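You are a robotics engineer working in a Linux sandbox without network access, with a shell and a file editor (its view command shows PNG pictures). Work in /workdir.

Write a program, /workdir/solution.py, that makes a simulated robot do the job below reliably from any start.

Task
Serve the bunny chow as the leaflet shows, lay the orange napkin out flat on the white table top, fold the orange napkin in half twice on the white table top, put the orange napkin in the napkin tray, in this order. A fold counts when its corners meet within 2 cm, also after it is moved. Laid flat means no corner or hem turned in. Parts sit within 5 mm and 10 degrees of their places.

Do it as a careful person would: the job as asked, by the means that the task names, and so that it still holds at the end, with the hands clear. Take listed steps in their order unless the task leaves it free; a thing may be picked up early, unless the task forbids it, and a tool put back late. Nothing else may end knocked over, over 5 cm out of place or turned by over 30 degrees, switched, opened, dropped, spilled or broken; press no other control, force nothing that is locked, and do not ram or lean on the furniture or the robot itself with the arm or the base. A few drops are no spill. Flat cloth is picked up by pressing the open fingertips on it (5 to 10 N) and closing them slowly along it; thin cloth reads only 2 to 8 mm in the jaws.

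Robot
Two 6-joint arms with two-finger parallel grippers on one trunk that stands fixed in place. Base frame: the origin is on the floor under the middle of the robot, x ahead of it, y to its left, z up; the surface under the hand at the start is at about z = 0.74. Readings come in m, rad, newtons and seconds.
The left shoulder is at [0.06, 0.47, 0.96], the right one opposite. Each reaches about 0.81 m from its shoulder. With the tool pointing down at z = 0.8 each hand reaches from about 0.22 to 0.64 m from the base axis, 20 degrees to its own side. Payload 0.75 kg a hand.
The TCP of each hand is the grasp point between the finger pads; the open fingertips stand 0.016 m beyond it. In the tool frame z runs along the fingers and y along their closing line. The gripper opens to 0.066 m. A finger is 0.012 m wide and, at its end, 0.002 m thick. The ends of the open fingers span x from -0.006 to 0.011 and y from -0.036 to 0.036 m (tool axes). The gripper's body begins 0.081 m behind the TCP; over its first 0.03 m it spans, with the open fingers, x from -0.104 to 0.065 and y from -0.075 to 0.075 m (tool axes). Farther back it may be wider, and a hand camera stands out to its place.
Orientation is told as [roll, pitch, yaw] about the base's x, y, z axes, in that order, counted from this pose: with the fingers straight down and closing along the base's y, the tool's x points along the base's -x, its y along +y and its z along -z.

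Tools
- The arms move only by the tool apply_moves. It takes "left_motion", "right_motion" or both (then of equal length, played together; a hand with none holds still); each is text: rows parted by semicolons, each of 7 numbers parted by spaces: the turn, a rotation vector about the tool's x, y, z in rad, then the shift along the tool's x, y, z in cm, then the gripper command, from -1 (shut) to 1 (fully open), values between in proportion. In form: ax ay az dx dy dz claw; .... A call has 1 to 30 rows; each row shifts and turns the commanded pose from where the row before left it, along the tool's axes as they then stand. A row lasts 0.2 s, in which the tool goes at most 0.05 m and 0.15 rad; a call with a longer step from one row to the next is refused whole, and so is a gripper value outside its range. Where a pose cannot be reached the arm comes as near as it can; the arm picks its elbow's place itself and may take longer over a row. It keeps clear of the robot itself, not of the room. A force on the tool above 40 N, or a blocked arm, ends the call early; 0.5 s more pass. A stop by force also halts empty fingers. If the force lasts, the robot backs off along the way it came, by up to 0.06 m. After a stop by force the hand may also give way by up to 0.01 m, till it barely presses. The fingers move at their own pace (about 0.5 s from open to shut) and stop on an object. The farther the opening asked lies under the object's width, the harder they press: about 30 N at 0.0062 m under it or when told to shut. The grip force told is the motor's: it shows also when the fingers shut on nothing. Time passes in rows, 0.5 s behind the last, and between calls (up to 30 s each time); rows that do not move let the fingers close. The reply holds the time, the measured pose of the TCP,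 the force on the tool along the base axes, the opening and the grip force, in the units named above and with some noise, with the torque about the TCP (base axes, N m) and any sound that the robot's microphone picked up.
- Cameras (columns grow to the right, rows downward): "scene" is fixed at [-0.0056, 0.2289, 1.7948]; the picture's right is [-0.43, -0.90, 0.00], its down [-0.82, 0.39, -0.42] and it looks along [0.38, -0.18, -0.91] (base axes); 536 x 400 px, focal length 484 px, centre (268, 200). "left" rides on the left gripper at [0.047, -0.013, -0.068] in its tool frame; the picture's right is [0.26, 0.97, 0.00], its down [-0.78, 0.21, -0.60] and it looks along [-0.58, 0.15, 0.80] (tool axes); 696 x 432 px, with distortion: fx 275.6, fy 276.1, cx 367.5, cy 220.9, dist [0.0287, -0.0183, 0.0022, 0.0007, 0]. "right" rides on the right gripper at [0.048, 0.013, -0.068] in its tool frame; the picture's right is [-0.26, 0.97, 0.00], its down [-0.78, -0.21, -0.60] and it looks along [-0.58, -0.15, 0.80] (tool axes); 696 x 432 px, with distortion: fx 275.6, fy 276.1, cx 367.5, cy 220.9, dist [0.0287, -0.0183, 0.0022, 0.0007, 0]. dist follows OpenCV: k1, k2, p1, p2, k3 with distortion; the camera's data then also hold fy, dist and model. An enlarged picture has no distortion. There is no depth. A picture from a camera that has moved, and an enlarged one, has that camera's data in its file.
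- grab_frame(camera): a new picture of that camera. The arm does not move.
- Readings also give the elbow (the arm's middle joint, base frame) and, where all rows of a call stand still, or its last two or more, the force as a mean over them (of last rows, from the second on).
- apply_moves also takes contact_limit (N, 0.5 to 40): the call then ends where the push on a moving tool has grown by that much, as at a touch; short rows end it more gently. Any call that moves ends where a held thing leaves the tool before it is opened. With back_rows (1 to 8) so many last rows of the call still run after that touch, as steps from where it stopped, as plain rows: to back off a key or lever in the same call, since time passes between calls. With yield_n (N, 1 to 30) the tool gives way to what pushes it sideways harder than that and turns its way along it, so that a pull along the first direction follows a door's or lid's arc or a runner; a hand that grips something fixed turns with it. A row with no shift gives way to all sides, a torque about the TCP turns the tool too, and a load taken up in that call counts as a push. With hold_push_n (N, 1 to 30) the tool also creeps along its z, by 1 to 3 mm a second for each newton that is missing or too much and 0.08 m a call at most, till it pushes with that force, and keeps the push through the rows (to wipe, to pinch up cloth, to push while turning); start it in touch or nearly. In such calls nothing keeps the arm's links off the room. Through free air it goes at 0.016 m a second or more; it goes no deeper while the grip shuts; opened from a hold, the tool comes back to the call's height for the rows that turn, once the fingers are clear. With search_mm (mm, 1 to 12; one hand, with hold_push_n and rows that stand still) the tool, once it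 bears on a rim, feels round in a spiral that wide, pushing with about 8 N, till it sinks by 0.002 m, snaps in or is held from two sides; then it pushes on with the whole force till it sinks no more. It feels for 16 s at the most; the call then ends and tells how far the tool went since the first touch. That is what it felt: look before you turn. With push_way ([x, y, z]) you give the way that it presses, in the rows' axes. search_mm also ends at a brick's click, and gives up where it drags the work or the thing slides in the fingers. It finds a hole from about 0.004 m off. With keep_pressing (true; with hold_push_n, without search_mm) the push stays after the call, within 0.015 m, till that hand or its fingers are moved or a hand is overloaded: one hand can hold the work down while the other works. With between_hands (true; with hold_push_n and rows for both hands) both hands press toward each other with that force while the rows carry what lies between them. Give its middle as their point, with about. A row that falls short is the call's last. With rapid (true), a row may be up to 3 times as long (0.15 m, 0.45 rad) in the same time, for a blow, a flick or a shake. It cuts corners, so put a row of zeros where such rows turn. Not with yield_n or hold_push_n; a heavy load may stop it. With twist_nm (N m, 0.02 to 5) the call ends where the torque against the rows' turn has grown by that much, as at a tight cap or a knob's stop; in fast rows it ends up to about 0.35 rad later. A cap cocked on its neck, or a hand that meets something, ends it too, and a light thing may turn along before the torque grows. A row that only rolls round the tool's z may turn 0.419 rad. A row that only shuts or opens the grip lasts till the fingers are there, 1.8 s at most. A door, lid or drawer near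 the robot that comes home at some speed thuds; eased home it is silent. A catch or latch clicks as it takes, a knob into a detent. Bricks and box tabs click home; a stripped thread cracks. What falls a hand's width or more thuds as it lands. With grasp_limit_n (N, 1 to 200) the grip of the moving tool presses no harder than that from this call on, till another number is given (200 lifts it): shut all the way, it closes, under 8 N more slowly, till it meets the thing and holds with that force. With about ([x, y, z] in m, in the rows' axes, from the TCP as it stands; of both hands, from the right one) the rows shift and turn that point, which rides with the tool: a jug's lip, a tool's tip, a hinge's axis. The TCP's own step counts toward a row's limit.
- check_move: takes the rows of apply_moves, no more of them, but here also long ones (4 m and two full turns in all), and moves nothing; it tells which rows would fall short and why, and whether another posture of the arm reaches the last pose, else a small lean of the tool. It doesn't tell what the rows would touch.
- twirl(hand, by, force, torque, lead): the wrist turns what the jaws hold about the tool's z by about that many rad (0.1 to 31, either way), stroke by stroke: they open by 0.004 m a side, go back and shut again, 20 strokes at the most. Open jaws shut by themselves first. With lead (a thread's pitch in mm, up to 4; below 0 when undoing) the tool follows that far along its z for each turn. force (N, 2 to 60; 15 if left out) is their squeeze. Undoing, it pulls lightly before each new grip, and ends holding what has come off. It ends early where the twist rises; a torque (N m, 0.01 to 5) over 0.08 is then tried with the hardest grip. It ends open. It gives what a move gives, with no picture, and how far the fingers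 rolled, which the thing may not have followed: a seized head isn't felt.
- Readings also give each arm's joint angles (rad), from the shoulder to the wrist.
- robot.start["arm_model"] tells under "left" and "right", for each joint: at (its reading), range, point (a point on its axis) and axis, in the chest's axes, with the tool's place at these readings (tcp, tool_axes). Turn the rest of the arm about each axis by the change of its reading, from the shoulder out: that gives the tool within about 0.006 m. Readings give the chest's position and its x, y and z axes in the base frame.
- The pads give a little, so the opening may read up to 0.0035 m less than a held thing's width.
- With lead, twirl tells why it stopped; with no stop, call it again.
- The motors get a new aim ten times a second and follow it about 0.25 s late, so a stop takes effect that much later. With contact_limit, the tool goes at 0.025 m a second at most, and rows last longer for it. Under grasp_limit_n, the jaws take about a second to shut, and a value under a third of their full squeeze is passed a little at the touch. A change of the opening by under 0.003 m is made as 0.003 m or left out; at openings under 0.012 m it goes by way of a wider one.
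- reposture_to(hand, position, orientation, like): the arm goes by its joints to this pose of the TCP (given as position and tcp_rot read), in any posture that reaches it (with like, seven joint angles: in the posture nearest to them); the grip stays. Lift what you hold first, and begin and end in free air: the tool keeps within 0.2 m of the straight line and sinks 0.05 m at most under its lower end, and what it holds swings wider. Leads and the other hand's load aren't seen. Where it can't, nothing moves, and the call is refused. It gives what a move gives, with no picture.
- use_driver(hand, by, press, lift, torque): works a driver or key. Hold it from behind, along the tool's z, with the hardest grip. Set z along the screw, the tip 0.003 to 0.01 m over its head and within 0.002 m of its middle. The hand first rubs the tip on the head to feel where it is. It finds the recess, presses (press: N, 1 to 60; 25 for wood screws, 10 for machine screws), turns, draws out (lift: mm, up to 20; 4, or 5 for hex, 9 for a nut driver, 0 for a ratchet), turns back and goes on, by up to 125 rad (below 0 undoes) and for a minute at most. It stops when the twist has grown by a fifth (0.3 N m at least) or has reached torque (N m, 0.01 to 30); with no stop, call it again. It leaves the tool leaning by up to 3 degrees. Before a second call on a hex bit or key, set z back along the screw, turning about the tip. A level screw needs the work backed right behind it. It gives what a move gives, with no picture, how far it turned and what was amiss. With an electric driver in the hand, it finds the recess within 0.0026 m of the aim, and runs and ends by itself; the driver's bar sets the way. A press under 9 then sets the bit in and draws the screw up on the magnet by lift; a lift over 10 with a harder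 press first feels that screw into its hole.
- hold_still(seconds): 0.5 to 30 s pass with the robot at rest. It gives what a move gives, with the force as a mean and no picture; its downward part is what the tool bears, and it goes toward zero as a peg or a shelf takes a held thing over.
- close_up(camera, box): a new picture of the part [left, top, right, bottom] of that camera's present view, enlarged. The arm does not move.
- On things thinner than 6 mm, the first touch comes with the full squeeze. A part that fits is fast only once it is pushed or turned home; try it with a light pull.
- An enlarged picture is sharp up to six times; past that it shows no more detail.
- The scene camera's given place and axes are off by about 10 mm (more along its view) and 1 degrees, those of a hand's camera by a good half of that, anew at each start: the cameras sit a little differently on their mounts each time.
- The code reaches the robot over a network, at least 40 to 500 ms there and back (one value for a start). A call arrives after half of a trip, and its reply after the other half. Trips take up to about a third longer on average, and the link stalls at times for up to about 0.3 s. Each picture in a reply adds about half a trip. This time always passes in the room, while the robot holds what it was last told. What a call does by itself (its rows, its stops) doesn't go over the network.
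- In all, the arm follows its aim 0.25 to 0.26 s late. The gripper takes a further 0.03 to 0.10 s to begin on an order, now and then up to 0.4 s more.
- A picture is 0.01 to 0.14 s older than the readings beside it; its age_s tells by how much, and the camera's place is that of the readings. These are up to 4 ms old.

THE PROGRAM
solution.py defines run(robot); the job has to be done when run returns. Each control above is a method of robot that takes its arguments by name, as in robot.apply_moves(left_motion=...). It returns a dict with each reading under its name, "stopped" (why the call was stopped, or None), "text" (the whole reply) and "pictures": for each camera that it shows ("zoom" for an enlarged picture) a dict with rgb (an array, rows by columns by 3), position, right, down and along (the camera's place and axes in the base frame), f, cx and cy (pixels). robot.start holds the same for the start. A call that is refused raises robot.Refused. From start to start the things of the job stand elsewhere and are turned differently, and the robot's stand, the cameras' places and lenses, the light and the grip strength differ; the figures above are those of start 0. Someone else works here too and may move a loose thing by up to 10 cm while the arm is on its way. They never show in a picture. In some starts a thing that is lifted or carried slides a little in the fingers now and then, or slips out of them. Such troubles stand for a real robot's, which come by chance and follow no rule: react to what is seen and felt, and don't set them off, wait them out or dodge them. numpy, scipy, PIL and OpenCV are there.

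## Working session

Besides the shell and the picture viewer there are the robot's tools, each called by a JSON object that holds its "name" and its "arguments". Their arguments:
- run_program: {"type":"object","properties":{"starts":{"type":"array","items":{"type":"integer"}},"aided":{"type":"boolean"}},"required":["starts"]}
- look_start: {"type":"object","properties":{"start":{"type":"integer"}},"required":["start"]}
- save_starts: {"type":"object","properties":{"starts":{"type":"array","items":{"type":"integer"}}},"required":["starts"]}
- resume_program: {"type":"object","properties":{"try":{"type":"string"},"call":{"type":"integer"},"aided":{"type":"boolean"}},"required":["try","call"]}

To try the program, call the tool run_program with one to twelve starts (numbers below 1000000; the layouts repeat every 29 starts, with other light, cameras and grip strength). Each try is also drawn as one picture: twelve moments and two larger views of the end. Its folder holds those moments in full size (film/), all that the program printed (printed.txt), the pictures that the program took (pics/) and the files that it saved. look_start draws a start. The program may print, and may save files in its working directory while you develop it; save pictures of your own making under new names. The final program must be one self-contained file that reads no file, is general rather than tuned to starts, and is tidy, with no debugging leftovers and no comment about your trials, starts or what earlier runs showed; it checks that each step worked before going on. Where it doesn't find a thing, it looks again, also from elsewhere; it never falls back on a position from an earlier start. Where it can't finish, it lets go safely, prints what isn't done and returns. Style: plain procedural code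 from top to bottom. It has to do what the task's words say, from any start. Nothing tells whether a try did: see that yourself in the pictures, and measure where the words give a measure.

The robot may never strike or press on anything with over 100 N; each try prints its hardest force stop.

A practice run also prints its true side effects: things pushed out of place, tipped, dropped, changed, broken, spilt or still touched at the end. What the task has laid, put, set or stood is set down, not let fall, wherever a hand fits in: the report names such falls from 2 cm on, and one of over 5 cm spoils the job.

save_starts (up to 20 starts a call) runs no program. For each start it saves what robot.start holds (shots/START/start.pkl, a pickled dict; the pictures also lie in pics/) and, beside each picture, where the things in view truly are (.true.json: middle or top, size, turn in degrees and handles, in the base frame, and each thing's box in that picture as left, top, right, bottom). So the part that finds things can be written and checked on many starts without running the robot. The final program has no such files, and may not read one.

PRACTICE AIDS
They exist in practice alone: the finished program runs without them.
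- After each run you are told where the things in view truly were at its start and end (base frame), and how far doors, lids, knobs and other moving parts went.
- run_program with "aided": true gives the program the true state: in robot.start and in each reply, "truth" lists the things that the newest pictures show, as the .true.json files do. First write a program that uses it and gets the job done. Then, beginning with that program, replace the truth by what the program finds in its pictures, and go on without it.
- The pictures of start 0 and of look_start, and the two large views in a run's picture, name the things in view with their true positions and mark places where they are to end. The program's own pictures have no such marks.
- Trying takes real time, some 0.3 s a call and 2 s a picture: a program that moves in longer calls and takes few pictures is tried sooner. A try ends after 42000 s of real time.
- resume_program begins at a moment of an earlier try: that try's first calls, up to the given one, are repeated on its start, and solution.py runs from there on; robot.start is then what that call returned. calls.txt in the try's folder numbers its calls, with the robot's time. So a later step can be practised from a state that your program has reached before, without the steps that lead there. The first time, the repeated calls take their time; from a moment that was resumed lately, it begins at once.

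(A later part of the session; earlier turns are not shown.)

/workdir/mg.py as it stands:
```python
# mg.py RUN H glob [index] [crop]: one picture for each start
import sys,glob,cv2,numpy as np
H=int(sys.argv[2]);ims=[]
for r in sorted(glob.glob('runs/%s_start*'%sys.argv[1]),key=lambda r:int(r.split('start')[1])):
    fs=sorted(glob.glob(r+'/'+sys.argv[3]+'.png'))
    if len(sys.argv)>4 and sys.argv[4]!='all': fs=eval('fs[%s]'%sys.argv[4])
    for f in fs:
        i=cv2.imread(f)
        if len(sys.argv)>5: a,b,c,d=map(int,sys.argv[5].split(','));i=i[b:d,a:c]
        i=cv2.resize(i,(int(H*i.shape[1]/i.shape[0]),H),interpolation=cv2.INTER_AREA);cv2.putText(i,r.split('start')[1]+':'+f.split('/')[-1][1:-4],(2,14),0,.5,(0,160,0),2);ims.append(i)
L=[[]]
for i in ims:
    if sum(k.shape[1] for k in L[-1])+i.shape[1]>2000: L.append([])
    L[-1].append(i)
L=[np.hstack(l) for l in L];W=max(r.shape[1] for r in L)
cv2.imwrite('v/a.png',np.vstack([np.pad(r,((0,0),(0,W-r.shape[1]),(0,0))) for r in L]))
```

```bash
cd /workdir; cat runs/189_start85/dev.txt | grep -v "^ [0-9]\|corner\|take\|found\|pull\|tested" | cut -c1-160; python3 mg.py 189 250 'x*' all
```

```text
   touch [ 1 -1  3] 7N 36 [3 2 7] 7N 36 loose [12, 12] gap [(0.0019, 33), (0.0015, 33)] 0 [3, 7]
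   shut [24. 11. -9.] [ 26.  -4. -11.] [0.0019, 0.0015]
   up [26. 10.  1.] [ 26.  -4. -20.] [0.0017, 0.0015]
   taut [25. 12.  2.] [ 26. -11. -16.] [0.0017, 0.0015]
   span 0.22964102089887625 [0.0017, 0.0015]
   down [23. 13. -8.] [ 31.   0. -14.] [0.0017, 0.0015]
   open [19. 15. -7.] [ 21.   7. -18.] [0.0457, 0.0457]
   off [23. 12. -6.] [ 25. -11.  -4.] [0.0456, 0.0456]
LAID 267,204,1 237,-83,2 523,-113,2 542,170,1 open 0.94 top 14 d01,12,23,30,02,13 [289, 288, 284, 277, 407, 396]
T 256,198,1 232,-92,1 523,-114,1 543,179,1 open 0.98 top 8 d01,12,23,30,02,13 [291, 292, 294, 288, 411, 413]
T 254,201,1 232,-92,1 524,-118,1 545,176,1 open 0.98 top 8 d01,12,23,30,02,13 [294, 293, 295, 292, 418, 412]
Q [0.78 0.94 0.93 0.74] 0.9501374829197234
   touch [ 1 -1  4] 6N 36 [1 1 4] 8N 36 loose [12, 12] gap [(0.0027, 4), (0.0027, 4)] 0 [4, 4]
   shut [ 22.  -4. -16.] [26. 11. -5.] [0.0027, 0.0027]
   up [ 21.  -4. -17.] [19. 21.  7.] [0.0019, 0.0017]
   taut [ 20.  -4. -16.] [19. 19.  9.] [0.0019, 0.0017]
   span 0.2389285987822102 [0.0019, 0.0017]
   down [ 21.  -2. -19.] [17. 22. -1.] [0.0019, 0.0017]
   open [ 28.  -1. -21.] [22. 29. -2.] [0.0454, 0.0456]
   off [ 33. -19.  -1.] [18. 30. 12.] [0.0456, 0.0456]
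LAID 221,180,5 209,-106,1 492,-117,1 486,176,1 open 0.91 top 14 d01,12,23,30,02,13 [286, 283, 293, 265, 402, 395]
T 210,177,6 203,-115,1 493,-117,1 486,176,1 open 0.94 top 13 d01,12,23,30,02,13 [292, 290, 293, 276, 408, 406]
T 206,180,1 201,-112,1 492,-124,1 493,172,1 open 0.96 top 8 d01,12,23,30,02,13 [292, 291, 296, 287, 417, 407]
Q [0.86 0.92 0.88 0.78] 0.9415792081437773
   touch [ 1 -1  3] 7N 36 [1 2 5] 7N 36 loose [11, 12] gap [(0.0019, 33), (0.0034, 7)] 0 [3, 5]
   shut [24. 16. -9.] [25. -0. -8.] [0.0019, 0.0034]
   up [28. 11.  3.] [ 22.  -6. -17.] [0.0019, 0.0015]
   taut [30. 10.  4.] [ 22.  -6. -17.] [0.0019, 0.0015]
   span 0.23452426392552173 [0.0019, 0.0015]
   down [24. 17. -7.] [ 22.  -2. -17.] [0.0019, 0.0015]
   open [26. 14. -9.] [ 21.  13. -19.] [0.0461, 0.0461]
   off [27. 15. -1.] [ 23.   7. -15.] [0.0461, 0.0461]
LAID 269,202,1 246,-87,1 519,-113,10 540,171,1 open 0.93 top 14 d01,12,23,30,02,13 [290, 274, 285, 273, 402, 391]
T 262,197,1 240,-97,1 521,-114,10 539,170,2 open 0.96 top 14 d01,12,23,30,02,13 [295, 282, 285, 278, 405, 401]
   [485] stop:  [('left ', 'row 7: the arm is stretched; short by 0.006 m and 0.0 rad)')]
T 259,199,1 239,-95,1 524,-119,1 539,171,2 open 0.97 top 12 d01,12,23,30,02,13 [295, 286, 290, 281, 414, 401]
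Q [0.72 0.94 0.91 0.73] 0.933494087103428
   touch [-1  0  4] 7N 36 [0 1 4] 8N 36 loose [12, 12] gap [(0.0041, 6), (0.0024, 3)] 2 [4, 4]
   shut [ 12.  -4. -18.] [25.  9. -5.] [0.0041, 0.0024]
   up [ 11.  -3. -16.] [23. 13. 10.] [0.0019, 0.0022]
   taut [ 10.  -2. -15.] [21. 13. 11.] [0.0019, 0.0022]
   span 0.24201783391277987 [0.0019, 0.0022]
   down [ 12.  -2. -16.] [21. 17. -3.] [0.0019, 0.0022]
   open [ 20.  -3. -12.] [19. 41. -4.] [0.0462, 0.0461]
   off [ 19. -21.  10.] [26. 43.  6.] [0.0462, 0.0462]
LAID 217,166,2 214,-118,1 502,-110,1 479,180,3 open 0.92 top 16 d01,12,23,30,02,13 [284, 288, 291, 262, 397, 399]
T 203,165,3 213,-128,1 504,-109,1 482,186,1 open 0.98 top 10 d01,12,23,30,02,13 [293, 292, 296, 280, 407, 413]
T 196,168,1 212,-126,1 503,-109,1 482,186,1 open 0.98 top 7 d01,12,23,30,02,13 [294, 291, 296, 287, 413, 413]
   [596] stop:  [('right', 'row 7: the arm is stretched; short by 0.016 m and 0.0 rad)')]
Q [0.71 0.82 0.91 0.71] 0.9508355479482906
```

View /workdir/v/a.png

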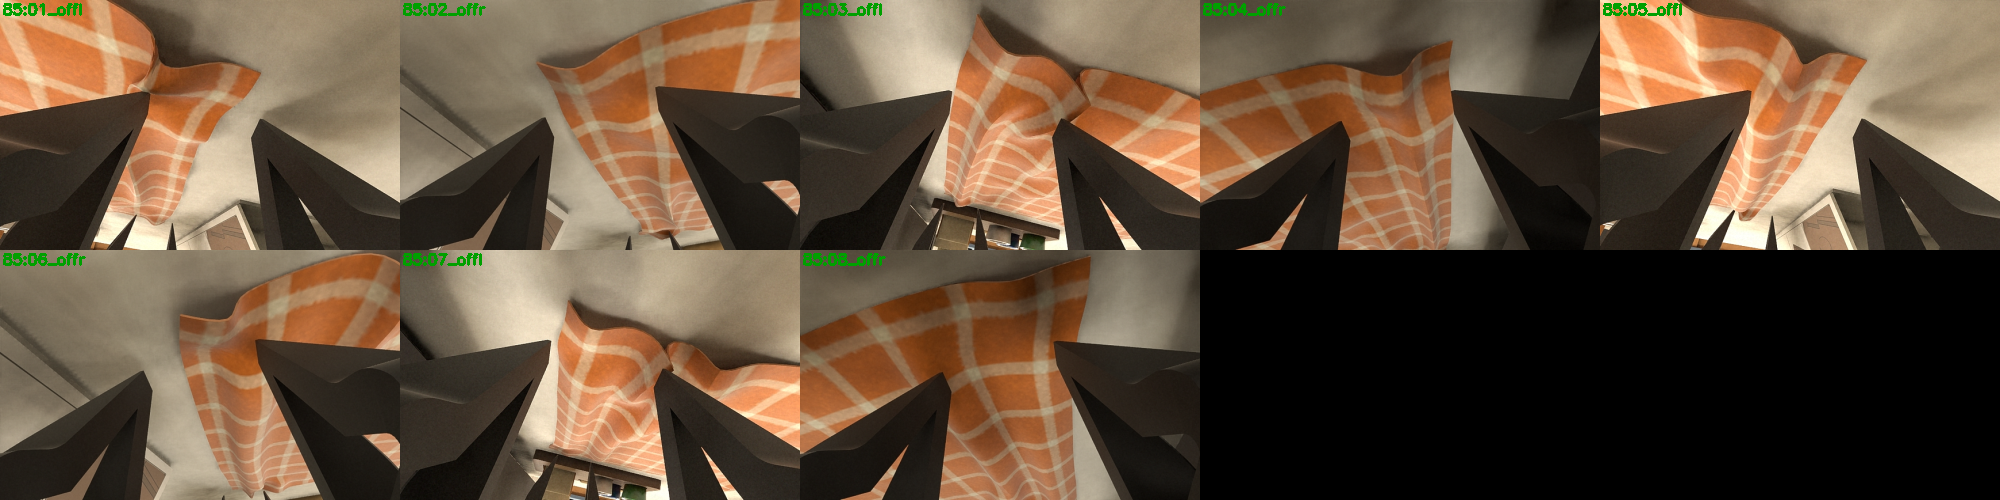

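```bash
cd /workdir && wc -l src/*.py && cat build.sh && cat ex.py && cat e70.py
```

```text
   294 src/p1_arms.py
   449 src/p2_sight.py
   165 src/p3_survey.py
   126 src/p4_room.py
   542 src/p5_serve.py
    73 src/p6_board.py
   370 src/p7_napkin.py
   320 src/p8_fold.py
   104 src/p9_run.py
  2443 total
#!/bin/bash
# build.sh [experiment files]: concatenates the sources into solution.py; with none, the final program
cd /workdir
if [ -n "$1" ]; then cat src/p*.py dev_hooks.py "$@" > solution.py; else cat src/p*.py | grep -v '#D$' > solution.py; fi
cat src/p*.py | grep -v '#D$' > lib.py; python3 -m py_compile solution.py lib.py
def resume(robot, base, tag):
    restore(robot, base + '_' + _os.getcwd().split('_')[-1], tag); _DEV['n'] = 0
def nap(tag=''):
    n = truth('orange napkin'); C = np.array(n['own_corners'])
    print(tag, ' '.join('%d,%d,%d' % (c[0] * 1e3, c[1] * 1e3, round(c[2] * 1e3 - 740)) for c in C), 'open', n['lies_open'], 'top', round(n['top_z'] * 1e3 - 740), 'd01,12,23,30,02,13', [int(round(1000*np.linalg.norm(C[a] - C[b]))) for a,b in ((0,1),(1,2),(2,3),(3,0),(0,2),(1,3))]); return C
def top(name='top'):
    vs=see_napkin();nap(name);Q=spread_corners(vs);topmap(name,vs,cloth_box()[:2],marks=Q[:,:2]);print('   Q',Q[:,3].round(2),(length(Q[:,:2]-np.roll(Q[:,:2],1,0))*1e3).round(),'area %.3f'%(cv2.contourArea((JOB['cloth']*1e3).astype(np.float32))/298**2));return vs,Q
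def RUN(): return int(_os.getcwd().split('/')[-1][:3])
def rel(tag=''):
    n=truth('orange napkin');C=np.array(n['own_corners']);D=length(C[:,None]-C[None])
    u=unit(C[:,:2].mean(0)-np.array(n['centre'][:2]));a=heading(u)+np.pi/4;R=(C-C[3]);R[:,:2]=np.c_[R[:,:2]@way(a),R[:,:2]@way(a+np.pi/2)]
    print(tag,'max %d'%round(D.max()*1e3),'rel',' '.join('%d,%d,%d'%tuple(np.round(r*1e3)) for r in R[:3]),'c3',(C[3]*1e3-[0,0,740]).round(),'open',n['lies_open'],'top',round(n['top_z']*1e3-740))
def meet(tag,fw=None):
    """each lifted corner less the corner that it is to meet: ahead, to the left, up"""
    n=truth('orange napkin');C=np.array(n['own_corners'])
    if fw is not None:
        o=np.argsort(C[:,:2]@fw);lf=np.array([-fw[1],fw[0]]);P=[(i,[j for j in o[2:] if (i-j)%2][0] if length(C[o[0]]-C[o[1]])<.1 else min(o[2:],key=lambda j:abs((C[j]-C[i])[:2]@lf))) for i in sorted(o[:2],key=lambda i:-C[i,1] if length(C[o[0]]-C[o[1]])>.1 else C[i,2])]
        _DEV['meet']=(fw,lf,P);nap(tag);return
    fw,lf,P=_DEV['meet']
    print(tag,' '.join('%d>%d: %d,%d,%d'%(i,j,round((C[i]-C[j])[:2]@fw*1e3),round((C[i]-C[j])[:2]@lf*1e3),round((C[i]-C[j])[2]*1e3)) for i,j in P),'open',n['lies_open'],'top',round(n['top_z']*1e3-740))
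def stack(tag, d=None):
    """corners less the lowest one: along d, to the left, up"""
    n=truth('orange napkin');C=np.array(n['own_corners'])
    if d is not None:
        a=C[:,:2]@d;o=np.argsort(-a);lf=np.array([-d[1],d[0]])
        if min(length(C[i]-C[j]) for i in range(4) for j in range(i))>.15:
            o=sorted(o[:2],key=lambda i:-C[i,:2]@lf);P=[(min((j for j in range(4) if j not in o),key=lambda j:abs((C[j]-C[i])[:2]@lf)),i) for i in o]
        else:
            tb=max(o[:2],key=lambda i:i in _DEV['tops']);lb=o[0]+o[1]-tb;ta=[i for i in _DEV['tops'] if i!=tb][0];la=6-tb-lb-ta;P=[(lb,tb),(la,tb),(ta,tb)]
        if len(P)==2: _DEV['tops']=[p[0] for p in P]
        _DEV['stack']=(d,lf,P)
    d,lf,P=_DEV['stack'];D=length(C[:,None]-C[None])
    print(tag,' '.join('%d>%d: %d,%d,%d'%(i,j,round((C[i]-C[j])[:2]@d*1e3),round((C[i]-C[j])[:2]@lf*1e3),round((C[i]-C[j])[2]*1e3)) for i,j in P),'| z',round(C[P[0][1],2]*1e3-740),'top',round(n['top_z']*1e3-740),'max %d'%round(D.max()*1e3) if len(P)==3 else '')
def side(tag,target,yaw,hand='left',r=0.05,dist=.075):
    travel(hand,unwound(hand,np.r_[target[:2]-dist*way(yaw),.80,0,-.65,yaw]),OPENING)
    v=look(hand);u=project(v,np.array([target]))[0];s=r*276/length(v['eye']-target)
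    p=JOB['robot'].close_up(camera=hand,box=[int(max(0,u[0]-s*1.6)),int(max(0,u[1]-s)),int(min(696,u[0]+s*1.6)),int(min(432,u[1]+s))])['pictures']['zoom']
    _DEV['n']+=1;cv2.imwrite('x%02d_%s.png'%(_DEV['n'],tag),p['rgb'][...,::-1])
def lax():
    _lil=globals()['lies_in_layers']
    def lies(layers):
        global spread_corners
        sc=spread_corners;got=[]
        def keep(v): got.append(sc(v));return got[-1]
        spread_corners=keep
        try: r=_lil(layers)
        finally: spread_corners=sc
        if r is None: print('   CHECK',layers,'BAD')
        return got[-1] if got else None
    globals()['lies_in_layers']=lies
def zoom(tag,hand='right',r=.035):
    v=look(hand);t=where(hand)[:3]+[0,0,.006];u=project(v,np.array([t]))[0];s=r*276/length(v['eye']-t)
    p=JOB['robot'].close_up(camera=hand,box=[int(max(0,u[0]-s*1.3)),int(max(0,u[1]-s)),int(min(696,u[0]+s*1.3)),int(min(432,u[1]+s))])['pictures']['zoom']
    _DEV['n']+=1;cv2.imwrite('x%02d_%s.png'%(_DEV['n'],tag),p['rgb'][...,::-1])
def ends(tag):
    n=truth('orange napkin');C=np.array(n['own_corners']);d,lf,P=_DEV['stack'];o=[P[0][1],P[0][0],P[2][0],P[1][0]] if len(P)==3 else [P[0][1],P[0][0],P[1][1],P[1][0]]
    if tag=='start': _DEV['C0']=C;return
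    D=(C-_DEV['C0'])*1e3
    print('  ',tag,' '.join('%d: %d,%d'%(i,round(-D[i,:2]@d),round(-D[i,:2]@lf)) for i in o),'top',round(n['top_z']*1e3-740))
_ck=checkpoint
def checkpoint(tag):
    n=_DEV.setdefault('cks',{});n[tag]=n.get(tag,0)+1;_ck(tag if n[tag]==1 else '%s%d'%(tag,n[tag]))
def ends(tag):
    n=truth('orange napkin');C=np.array(n['own_corners']);d,lf,Q=_DEV['stack']
    if len(Q)<3: return
    o=[Q[0][1],Q[0][0],Q[2][0],Q[1][0]]
    if tag=='start': _DEV['C0']=C;return
    D=(C-_DEV['C0'])*1e3;a=-D[o,:2]@d;b=-D[o,:2]@lf
    print('  ',tag,'U %.0f L %.0f shift %.0f/%.0f y %.0f,%.0f'%(a[0]-a[2],a[1]-a[3],(a[0]+a[2])/2,(a[1]+a[3])/2,b[0],b[2]),'top',round(n['top_z']*1e3-740))
def START(): return int(_os.getcwd().split('start')[-1])
def judge(reaches,yaw):
    C=np.array(truth('orange napkin')['own_corners']);d,lf,Q=_DEV['stack']
    if len(Q)==3:
        o=[Q[0][1],Q[2][0],Q[0][0],Q[1][0]];r=own_frame(np.r_[where('right')[:2],yaw],C[o])*1e3;r[::2,0]*=-1
        ok=abs(r[0,0]-r[1,0])<16 and abs(r[2,0]-r[3,0])<22 and np.abs(r[:2,0]-r[2:,0]).max()<17
    else:
        o=[Q[1][1],Q[1][0],Q[0][1],Q[0][0]];r=np.vstack([own_frame(np.r_[where(h)[:2],yaw],C[o[2*i:2*i+2]]) for i,h in enumerate(HANDS)])*1e3;r[::2,0]*=-1
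        ok=abs(r[0,0]-r[1,0])<20 and abs(r[2,0]-r[3,0])<20
    print('LIFTED',len(Q)-1,'seen',(reaches*1e3).round().astype(int).tolist(),'true',r[:,0].round().astype(int),r[:,1].round().astype(int),'h',[round((where(h)[2]-TABLE)*1e3) for h in HANDS],[gap(h) for h in HANDS],ok)
    _DEV['att']=_DEV.get('att',0)+(len(Q)==3)
    return holds(HANDS) and (ok or _DEV['att']>=3)
_run=run
def run(robot):
    try: _run(robot)
    finally:
        print('END',JOB['done'],JOB['reply']['time'])
        for n in JOB['done'][:6]: seat_truth(n)
        dump()
def report(layers,views,excess,unfilled,hump):
    JOB['tag']=None;n=truth('orange napkin');C=np.array(n['own_corners']);D=length(C[:,None]-C[None])
    bad=D.max() if layers==4 else np.sort(D,1)[:,1].max()
    print('CHECK',layers,'true %d top %d'%(round(bad*1e3),round(n['top_z']*1e3-740)),'excess',(excess*1e3).round(),'unfilled %.3f hump %.0f'%(unfilled,hump*1e3))
    if layers==4: rel('F2')
    topmap('L%d'%layers,views[1:],cloth_box()[:2])
_dump=dump
def dump():
    _LOG[:]=[e for e in _LOG if e['tag'] in ('L2','L4','relief2','relief4','lifted')][-30:];_JL.clear();JOB['robot'].start=None;_dump()
```

```bash
cd /workdir && ls src && cat src/p8*.py src/p9*.py
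```

```text
p1_arms.py
p2_sight.py
p3_survey.py
p4_room.py
p5_serve.py
p6_board.py
p7_napkin.py
p8_fold.py
p9_run.py


# ---------------------------------------------------------------- folding

# The napkin is pinched along its middle and lifted, so that its halves hang together; then it is laid down, crease first.
# The way down, for one layer and for two: how far the fingertips have gone on, their height, and the hand's tilt.
LAYING = {1: np.array([(0.0, 0.162, 0.15), (0.006, 0.148, 0.18), (0.045, 0.133, 0.25), (0.075, 0.108, 0.33),
                       (0.11, 0.075, 0.45), (0.15, 0.03, 0.6), (0.18, 0.012, 0.65)]),
          2: np.array([(0.0, 0.165, 0.14), (0.02, 0.158, 0.16), (0.05, 0.144, 0.19), (0.08, 0.131, 0.22), (0.105, 0.116, 0.25),
                       (0.135, 0.082, 0.28), (0.165, 0.044, 0.31), (0.19, 0.012, 0.34)])}
ENTERING = np.array([(-0.132, 0.03, 0.4), (-0.118, 0.065, 0.35), (-0.08, 0.08, 0.35), (0.0, 0.062, 0.45), (0.04, 0.042, 0.55), (0.062, 0.026, 0.6)])
LEAVING = np.array([(0.016, 0.02, -0.08), (0.018, 0.06, -0.35)])
TRAY_LEVEL = 0.011
# The woven stripes: their spacing, and how far the first two lie from the narrow and from the wide margin's hem.
STRIPE = 0.0339
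MARGINS = (0.007, 0.016, 0.041, 0.05)
RIDGE = 0.044
ASTRIDE = 0.034


def tipped(pose, forward, angle):
    """This pose, with the hand leaning over in this direction."""
    angles = Rotation.from_matrix(spin(angle * np.r_[-forward[1], forward[0], 0.0]) @ attitude(pose) @ DOWN).as_euler("xyz")
    return np.r_[pose[:3], pose[3:] + wrap(angles - pose[3:])]


def route_of(grip, forward, steps):
    """The poses of a hand that goes from this grip through these steps of [ahead, height, tilt]."""
    return np.array([tipped(grip + np.r_[ahead * forward, height, 0, 0, 0], forward, tilt) for ahead, height, tilt in steps])


def route_cost(hand, route, skip=()):
    return awkwardness(hand, np.array(route), np.full(len(route), 0.024), ["heap", *skip]).sum()


def stripe_offsets(views):
    """How far the middle of the spread napkin lies from its middle stripe, ahead and to the left: it is towards the wider margin."""
    corners, offsets = spread_corners(views)[:, :2], []
    paleness = [np.where(view["free"], -view["hue"][..., 1], np.nan) for view in views]
    for sides in ([[0, 3], [1, 2]], [[0, 1], [3, 2]]):
        hems = np.linspace(corners[sides][:, 0], corners[sides][:, 1], 60)
        hems = JOB["cloth"][length(hems[..., None, :] - JOB["cloth"]).argmin(-1)]
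        inward = unit(hems[:, ::-1] - hems)
        pale = [np.nanmean(from_above(views, paleness, at_height(hems + inset * inward, TABLE + 0.002)), 0) for inset in MARGINS]
        wide = (pale[1] + pale[3] - pale[0] - pale[2]) @ [1, -1]
        print('   stripes', (pale[1] + pale[3] - pale[0] - pale[2]).round(2), end='')  #D
        offsets.append(np.sign(wide) * (MARGINS[1] - MARGINS[0]) / 2)
    return offsets


def middle_of_side(views, hand, side, offset):
    """Measure the side of the napkin that this hand is to take, given as [x, y, direction].  Gives it anew, at the hem beside
    the middle of the cloth on top, and the length of cloth that a ridge has already taken up there; None if it is not there."""
    along, inward = np.arange(-0.095, 0.0955, 0.001), np.arange(-0.025, 0.065, 0.001)
    points = at_height(laid(combinations(along, -SIDE[hand] * inward), side), TABLE + 0.002).reshape(len(along), -1, 3)
    like = from_above(views, [likeness(view, "cloth") for view in views], points)
    flanks = like[np.abs(np.abs(along) - 0.03) < 0.012]
    if np.isnan(flanks).all(0).any():
        return np.r_[side[:3], 0.0]
    hem = inward[0] + 0.001 * (1 - np.nanmean(flanks, 0)).sum()
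    if abs(hem) > 0.022:
        return None
    paleness = from_above(views, [-view["hue"][..., 1] for view in views], points)
    paleness = np.where(like > 0.5, paleness, np.nan)[:, (inward > hem + 0.006) & (inward < hem + 0.036)]
    paleness = ndimage.gaussian_filter1d(np.nan_to_num(paleness - np.nanmean(paleness)).mean(1), 2.0)
    guesses = combinations(np.arange(-0.02, 0.0205, 0.001), np.arange(0.0, 0.032, 0.002))
    stripes = guesses[:, :1] - offset + STRIPE * np.arange(-2, 3) - guesses[:, 1:] / 2 * np.sign(np.arange(-2, 3))
    scores = np.interp(stripes, along, paleness) @ [0.5, 1, 0.7, 1, 0.5] - 10 * np.abs(guesses[:, 0])
    ahead, taken = guesses[scores.argmax()]
    print('   middle', hand, 'ahead %.0f taken %.0f hem %.0f score %.2f' % (ahead * 1e3, taken * 1e3, hem * 1e3, scores.max()))  #D
    return np.r_[laid([ahead, -SIDE[hand] * hem], side), side[2], taken]


def lay_down(routes, forward):
    """Draw the hanging napkin down along these routes, let go of its crease and slip the fingers off it."""
    glide({hand: route[:2] for hand, route in routes.items()}, pace=0.015)
    stack('   hang'); snap('hang', at=np.mean([where(h)[:3] for h in routes], 0) - [0, 0, .07], rad=.2)  #D
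    glide({hand: route[2:-3] for hand, route in routes.items()}, pace=0.015)
    glide({hand: route[-3:] for hand, route in routes.items()}, pace=0.012)
    stack('   low %s %s' % ([round((where(h)[2] - TABLE) * 1e3) for h in routes], [gap(h) for h in routes]))  #D
    set_opening(routes, 0.02, 2)
    glide({hand: route_of(route[-1], forward, LEAVING) for hand, route in routes.items()}, pace=0.012)
    for hand in routes:
        renew_aim(hand)
    stack('   off')  #D
    JOB["cloth"] = np.mean([route[-1, :2] for route in routes.values()], 0) - 0.055 * forward + circle(0.1)


def ridge_pose(hand, point, yaw, layers):
    """A hand, leaning outward, with its fingers closing along this direction.  Over the narrow strip its long side is turned outward."""
    facing, lean = (1, -0.15) if layers == 1 else (-1, 0.17)
    return unwound(hand, [*point, TABLE, 0.0, lean, yaw - facing * SIDE[hand] * np.pi / 2])


def ridge_grips(sides, layers):
    """The poses in which the hands pinch a ridge that runs between the middles of these sides."""
    yaw, insets = heading(sides["left"][:2] - sides["right"][:2]) - np.pi / 2, (0.018 if layers == 1 else 0.012, 0.018)
    return {hand: ridge_pose(hand, laid([0.0, -SIDE[hand] * inset], sides[hand]), yaw, layers) for hand, inset in zip(HANDS, insets)}


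def pinch(grips, sides, spans):
    """Gather so much cloth into a ridge at these grips, ease off the table and shut the fingers.  True if all hands hold it."""
    gather(grips, {hand: max(spans[hand] - sides[hand][3], 0.022) for hand in grips}, {hand: 0.014 + (spans[hand] - RIDGE) / 2 for hand in grips})
    creep({hand: raised(where(hand), 0.002) for hand in grips})
    return shut(grips)


def take_middles(views, sides, layers):
    """Pinch the napkin at the middles of these sides.  Gives the grips, and whether they hold.
    Where two hems lie a little askew on each other, the pinch is widened so as to take both."""
    offset, spans = JOB["offsets"][layers - 1], dict.fromkeys(HANDS, RIDGE)
    top = middle_of_side(views, "right", sides["right"], offset)
    lag = np.clip(own_frame(sides["right"], top)[0] - 0.001, -0.004, 0.004) if layers == 2 and top is not None else 0.0
    hover(ridge_grips(sides, layers))
    ends('start')  #D
    seen = {hand: middle_of_side([look(hand)], hand, sides[hand], offset) for hand in HANDS}
    if any(side is None for side in seen.values()):
        return None, False
    if layers == 2:
        spans = {"left": RIDGE + 0.002, "right": RIDGE + 0.003 + min(abs(lag), 0.0025)}
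    seen["right"][:2] -= lag * way(seen["right"][2])
    grips = ridge_grips(seen, layers)
    print('   lag %.0f' % (lag * 1e3), spans)  #D
    return grips, pinch(grips, seen, spans)


def reach_of_ends(hand, yaw):
    """How far behind and ahead of this hand the ends of the napkin lie on the table."""
    view, place = look(hand), np.r_[where(hand)[:2], yaw]
    along, outward = np.arange(0.06, 0.16, 0.001), np.arange(-0.03, 0.012, 0.002)
    points = at_height(laid(combinations(np.r_[-along, along], SIDE[hand] * outward), place), TABLE + 0.002).reshape(2 * len(along), -1, 3)
    like = np.nan_to_num(from_above([view], [likeness(view, "cloth")], points)).reshape(2, len(along), -1)
    return np.percentile(((like > 0.5) * along[:, None]).max(1), 80, axis=1)


def lifts_evenly(grips, layers):
    """Lift the pinched napkin a little.  True if all its layers are held, and drawn in alike from both ends."""
    starts = {hand: np.r_[where(hand)[:2], grips[hand][2:]] for hand in HANDS}
    for height in (0.035, 0.045):
        creep({hand: raised(starts[hand], height) for hand in HANDS}, pace=0.012)
    yaw = heading(starts["left"][:2] - starts["right"][:2]) - np.pi / 2
    JOB['tag'] = 'lifted'  #D
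    reaches = np.array([reach_of_ends(hand, yaw) for hand in HANDS])
    JOB['tag'] = None; judge(reaches, yaw)  #D
    return all(layers * 0.001 < gap(hand) < 0.008 for hand in HANDS) and np.abs(reaches - 0.119).max() < 0.0105


def fold(views, layers, choosy):
    """Both hands take the middles of the sides of the napkin that these pictures show, lift it, and lay it down towards the robot.
    False if they do not hold it or, being choosy, if it does not come up evenly; it is then set down again."""
    corners = spread_corners(views)
    sides = {hand: np.r_[(near + far) / 2, heading(far - near)] for hand, (near, far) in zip(HANDS, corners[[[1, 0], [2, 3]], :2])}
    stack('FOLD %d' % layers, -way(sides['left'][2]))  #D
    grips, held = take_middles(views, sides, layers)
    ends('pinched')  #D
    if not held or not (lifts_evenly(grips, layers) or holds(HANDS) and not choosy):
        if grips:
            smooth_down(grips)
        return False
    span, routes = hands_span() + 0.002, {}
    hang = np.array([np.clip(JOB["spot"][0] + 0.15, 0.515, 0.53), np.clip(corners[:, 1].mean(), -0.02, JOB["spot"][1])])
    steps = LAYING[layers]
    _DEV['hang'] = hang, span  #D
    for hand in HANDS:
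        over = ridge_pose(hand, hang + [0.0, SIDE[hand] * span / 2], 0.0, layers)
        routes[hand] = np.vstack([raised(np.r_[where(hand)[:2], grips[hand][2:]], steps[0, 1]), route_of(over, way(np.pi), steps)])
    print('   cost', [round(route_cost(h, [grips[h], *routes[h]])) for h in routes], *[g.round(2) for g in grips.values()])  #D
    lay_down(routes, way(np.pi))
    return True


def smooth_strip():
    """Draw the once folded napkin straight.  Gives the pictures in which it is seen to lie flat on its place, or None."""
    for pulls in range(6):
        views = see_napkin()
        if views is None or not 0.3 < cloth_share() < 0.6:
            return None
        corners = spread_corners(views)
        stack('STRIP share %.3f %s %s' % (cloth_share(), corners[:, 3].round(2), (side_lengths(corners) * 1e3).round())); topmap('strip', views, cloth_box()[:2], marks=corners[:, :2])  #D
        if is_astray(-np.pi / 2):
            shift_napkin(-np.pi / 2, -np.pi / 2)
        elif side_lengths(corners)[2] > 0.286 - 0.002 * pulls:
            return views
        else:
            tighten(corners, 0.328, pulls % 2)
    return None


def relief(views):
    """A map of the napkin's heights above its flat parts, from the way its stripes shift between two pictures; NaN beside it."""
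    step, heights = 0.001, np.arange(-0.005, 0.028, 0.001)
    points = grid(JOB["cloth"].min(0) - 0.01, JOB["cloth"].max(0) + 0.01, step)
    images = [np.where(cv2.erode(np.nan_to_num(likeness(view, "cloth")), np.ones((3, 3))) > 0.5, view["hue"][..., 1], np.nan) for view in views]
    matches = []
    for height in heights:
        first, second = (np.nan_to_num(ndimage.gaussian_filter1d(sample(image, project(view, at_height(points, TABLE + height))), 1.5, order=1, truncate=2))
                         for view, image in zip(views, images))
        product, energy = (cv2.blur(image, (round(STRIPE / step), 7)) for image in (2 * first * second, first ** 2 + second ** 2))
        matches.append(product / (energy + 2e-4))
    found = np.where(np.max(matches, 0) > 0.6, heights[np.argmax(matches, 0)], np.nan)
    return found - np.nanpercentile(found, 30)


def untidiness(layers):
    """Look at the napkin.  Under 1 if it lies as a clean, flat rectangle of so many layers.
    A corner that falls short under the others sticks out at the side, or its slack shows as a hump."""
    JOB['tag'] = 'L%d' % layers  #D
    if see_napkin() is None:
        return 9.0
    sizes = np.sort(cv2.minAreaRect((JOB["cloth"] * 1000).astype(np.float32))[1]) / 1000
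    excess = sizes - NAPKIN / np.array([2, layers / 2])
    unfilled = 1 - cloth_share() * NAPKIN ** 2 / sizes.prod()
    JOB['tag'] = 'relief%d' % layers  #D
    views = [look_at(hand, cloth_box()[:2] - [0.025, 0.0], 0.33, 0.45) for hand in HANDS]
    hump = np.nanpercentile(relief(views), 99.5)
    report(layers, views, excess, unfilled, hump)  #D
    return max(np.abs(excess).max() / 0.009, unfilled / 0.054, hump / 0.012)


def carry_route(crease, across):
    """The grip on the middle of a crease, given as [x, y, the way out], and the route from there into the tray."""
    opening, tilt, inset = ASTRIDE, 0.5, 0.008
    grip = unwound("left", [*laid([-inset, 0.0], crease), TABLE, 0.0, 0.0, crease[2] + across])
    entry = crease[2] + wrap(PLACE["tray"][2] - crease[2], np.pi / 2)
    route = route_of(np.r_[PLACE["tray"][:2], grip[2:5], grip[5] + entry - crease[2]], way(entry), ENTERING)
    route[:2, :2] += np.outer([1.0, 0.7], grip[:2] - route[0, :2])
    return np.vstack([raised(tipped(grip, way(crease[2]), tilt), opening / 2 * np.sin(tilt)), route])


def plan_entry(start):
    """Where the napkin that lies here is to lie beside the tray, and how the hand is turned against its crease."""
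    plans = []
    for entry, across in combinations(PLACE["tray"][2] + np.arange(4) * np.pi / 2, [-np.pi / 2, np.pi / 2]):
        place = np.r_[PLACE["tray"][:2] - 0.235 * way(entry), start[2] + wrap(entry - start[2])]
        route = carry_route(np.r_[laid([0.074, 0.0], place), entry], across)
        cost = route_cost("left", route, ["tray"]) + 100 * (np.abs(route[:, 5] - bearing("left", route)).max() > 2.8)
        cost += 100 * (laid(rounded(0.074, 0.074, 0.0), place)[:, 0].min() < JOB["edge"] + 0.01) + 100 * (np.sin(entry) < 0.25)
        plans.append((cost + 20 * length(place[:2] - start[:2]), place, across))
    print('   carry costs', [round(p[0]) for p in plans], PLACE['tray'])  #D
    return min(plans, key=lambda plan: plan[0])[1:]


def slide_folded(start, end):
    """Under the left hand's open fingertips, turn the folded napkin and slide it to this place."""
    turned = np.r_[start[:2] - max(own_frame(end, start[:2])[0], 0.0) * way(end[2]), end[2]]
    places = np.vstack([np.linspace(start, turned, 5), np.linspace(turned, end, int(length(end[:2] - turned[:2]) / 0.04) + 2)[1:]])
    plans = []
    for twist, aside in combinations(np.arange(4) * np.pi / 2, [0.0, -0.025]):
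        poses = [cloth_pose("left", laid([-0.005, aside], place), 0.004, place[2] + twist, OPENING) for place in places]
        wound = np.abs(np.diff([pose[5] for pose, _ in poses])).max() > 1.5
        plans.append((sum(cost for _, cost in poses) + 1000 * wound - 40 * aside, [{"left": pose} for pose, _ in poses]))
    print('   slide costs', [round(p[0]) for p in plans], start, end)  #D
    slide(min(plans, key=lambda plan: plan[0])[1], OPENING)
    JOB["cloth"] = end[:2] + circle(0.07)


def see_crease(facing):
    """Look at the folded napkin.  Gives the middle of the edge that faces about this way as [x, y, the way out], or None."""
    views = see_napkin()
    if views is None:
        return None
    box = cloth_box()
    box[2] = facing + wrap(box[2] - facing, np.pi / 2)
    ahead, aside = own_frame(box, JOB["cloth"]).T
    middle = (aside[ahead > 0.03].min() + aside[ahead > 0.03].max()) / 2
    rel('BESIDE'); topmap('beside', views, box[:2], .16)  #D
    return np.r_[laid([ahead[np.abs(aside - middle) < 0.02].max(), middle], box), box[2]]


def see_in_tray():
    """Look into the tray.  Gives the outline of the napkin there, or None."""
    views = [look_at("left", PLACE["tray"][:2] + [ahead, 0.0], 0.33) for ahead in (0.02, -0.06)]
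    measure(views[1], "tray", 0.0)
    points = at_height(grid(PLACE["tray"][:2] - 0.18, PLACE["tray"][:2] + 0.18, 0.002), TABLE + TRAY_LEVEL)
    JOB["cloth"] = largest_piece(np.nan_to_num(from_above(views, [likeness(view, "cloth on wood") for view in views], points)) > 0.5, points)
    topmap('tray', views, PLACE['tray'], .16, marks=[] if JOB['cloth'] is None else JOB['cloth'][::15]); rel('TRAY')  #D
    return JOB["cloth"]


def square_in_tray():
    """Slide the napkin under two fingertips until it lies within the tray's rim.  True once it is seen to."""
    for tries_left in (3, 2, 1, 0):
        if see_in_tray() is None:
            return False
        box, reach = cloth_box(), np.abs(own_frame(PLACE["tray"], JOB["cloth"])).max()
        print('   in tray', own_frame(PLACE['tray'], box[:2]).round(3), np.degrees(wrap(PLACE["tray"][2] - box[2], np.pi / 2)).round(), reach.round(3))  #D
        if reach < 0.092 or not tries_left:
            return reach < 0.1
        start = np.r_[at_height(box, TABLE + TRAY_LEVEL), 0.0, 0.0, 0.0]
        end = np.r_[at_height(PLACE["tray"], TABLE + TRAY_LEVEL), 0.0, 0.0, wrap(PLACE["tray"][2] - box[2], np.pi / 2)]
        slide([{"left": pose} for pose in np.linspace(start, end, 3)], OPENING)


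def put_in_tray():
    """Slide the folded napkin to the tray's side, take it by its last crease and draw it in over the rim."""
    hand, start = "left", cloth_box() + [0.0, 0.0, np.pi]
    measure(look_at(hand, PLACE["tray"], 0.3), "tray", 0.14)
    place, across = plan_entry(start)
    for _ in range(4):
        if length(start[:2] - place[:2]) > 0.02 or abs(wrap(start[2] - place[2])) > 0.25:
            slide_folded(start, place)
        crease = see_crease(place[2])
        if crease is None:
            return False
        start = np.r_[laid([-0.074, 0.0], crease), crease[2]]
        print('   beside', ((start - place) * 1e3).round()); checkpoint('beside')  #D
        if length(start[:2] - place[:2]) > 0.02:
            continue
        grip, *route = carry_route(crease, across)
        hover({hand: grip})
        glide({hand: raised(grip, 0.04)}, pace=0.015, opening=ASTRIDE)
        lower({hand: grip}, [0.022, 0.01, 0.003])
        press([hand], 3.0, 0.006)
        stack('   astride'); snap('astride', 'left')  #D
        if shut([hand]):
            stack('   gripped'); snap('gripped', 'left')  #D
            lay_down({hand: np.array(route)}, way(place[2]))
            return square_in_tray()
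        lift_off([hand])
    return False


# ---------------------------------------------------------------- the job

# An untidy fold is opened and made anew: how untidy it may be, time after time.
TOLERANCES = (1.0, 1.0, 1.1, 1.2, 1.4, 3.0)
NAPKIN_STEPS = ("napkin laid flat", "first fold", "second fold", "napkin in the tray")


def serve_all():
    """Look over the table and put the parts on the board in the leaflet's order.  True if all sit there."""
    views = survey(0.0) or survey(0.03) or survey(-0.04)
    if not views:
        return False
    find_things(views[:6])
    JOB["home"] = PLACE["board"].copy()
    if not all(name in PLACE or look_for(name) for name in SEATS):
        return False
    draw_out_board()
    for name in SEATS:
        JOB['tag'] = name  #D
        if not serve(name):
            return False
        JOB["done"].append(name)
    checkpoint('served')  #D
    return True


def fold_once(tolerance):
    """Spread the napkin and fold it in half.  True once it is seen to lie so."""
    for attempt in range(5):
        views = lay_flat()
        if views is None:
            return False
        JOB["done"].append("napkin laid flat")
        JOB["offsets"] = stripe_offsets(views)
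        checkpoint('flat')  #D
        if fold(views, 1, attempt < 2):
            return untidiness(2) < tolerance
    return False


def fold_again(tolerance):
    """Turn the once folded napkin a quarter round, its crease to the left, and fold it in half.  True once it is seen to lie so."""
    shift_napkin(0.0, -np.pi / 2)
    for attempt in range(6):
        views = smooth_strip()
        if views is None:
            return False
        checkpoint('turned')  #D
        if fold(views, 2, attempt < 3):
            return untidiness(4) < tolerance
    return False


def fold_twice(tolerance):
    JOB["done"] = list(SEATS)
    if not fold_once(tolerance):
        return False
    JOB["done"].append("first fold")
    return fold_again(tolerance)


def do_napkin():
    JOB["spot"] = napkin_spot()
    print('NAPKIN spot', JOB['spot'], JOB['edge'], PLACE.get('leaflet'), PLACE['tray'])  #D
    make_room()
    checkpoint('room')  #D
    if any(map(fold_twice, TOLERANCES)):
        JOB["done"].append("second fold")
        checkpoint('f2')  #D
        if put_in_tray():
            JOB["done"].append("napkin in the tray")
        checkpoint('tray')  #D
    if slide_board(JOB["home"]):
        JOB["done"].append("board back in its place")


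def clear_hands():
    """Set down whatever a hand still holds, and take both hands out of the way."""
    for hand in HANDS:
        if ARM[hand]["opening"] == 0 and holds([hand]):
            pose = where(hand)
            glide({hand: raised(pose, TABLE + 0.005 - pose[2])}, pace=0.01, contact_limit=12)
            let_go(hand, gap(hand) + 0.012)
    for hand in HANDS:
        park(hand)


def run(robot):
    begin(robot)
    JOB["dice"] = np.random.default_rng(0)
    try:
        for hand in HANDS:
            renew_aim(hand)
        if serve_all():
            do_napkin()
    except (robot.Refused, ValueError) as trouble:
        import traceback; say(traceback.format_exc())  #D
        print("Stopped:", trouble)
    clear_hands()
    missing = [step for step in (*SEATS, *NAPKIN_STEPS, "board back in its place") if step not in JOB["done"]]
    if missing:
        print("Not done:", ", ".join(missing))
```

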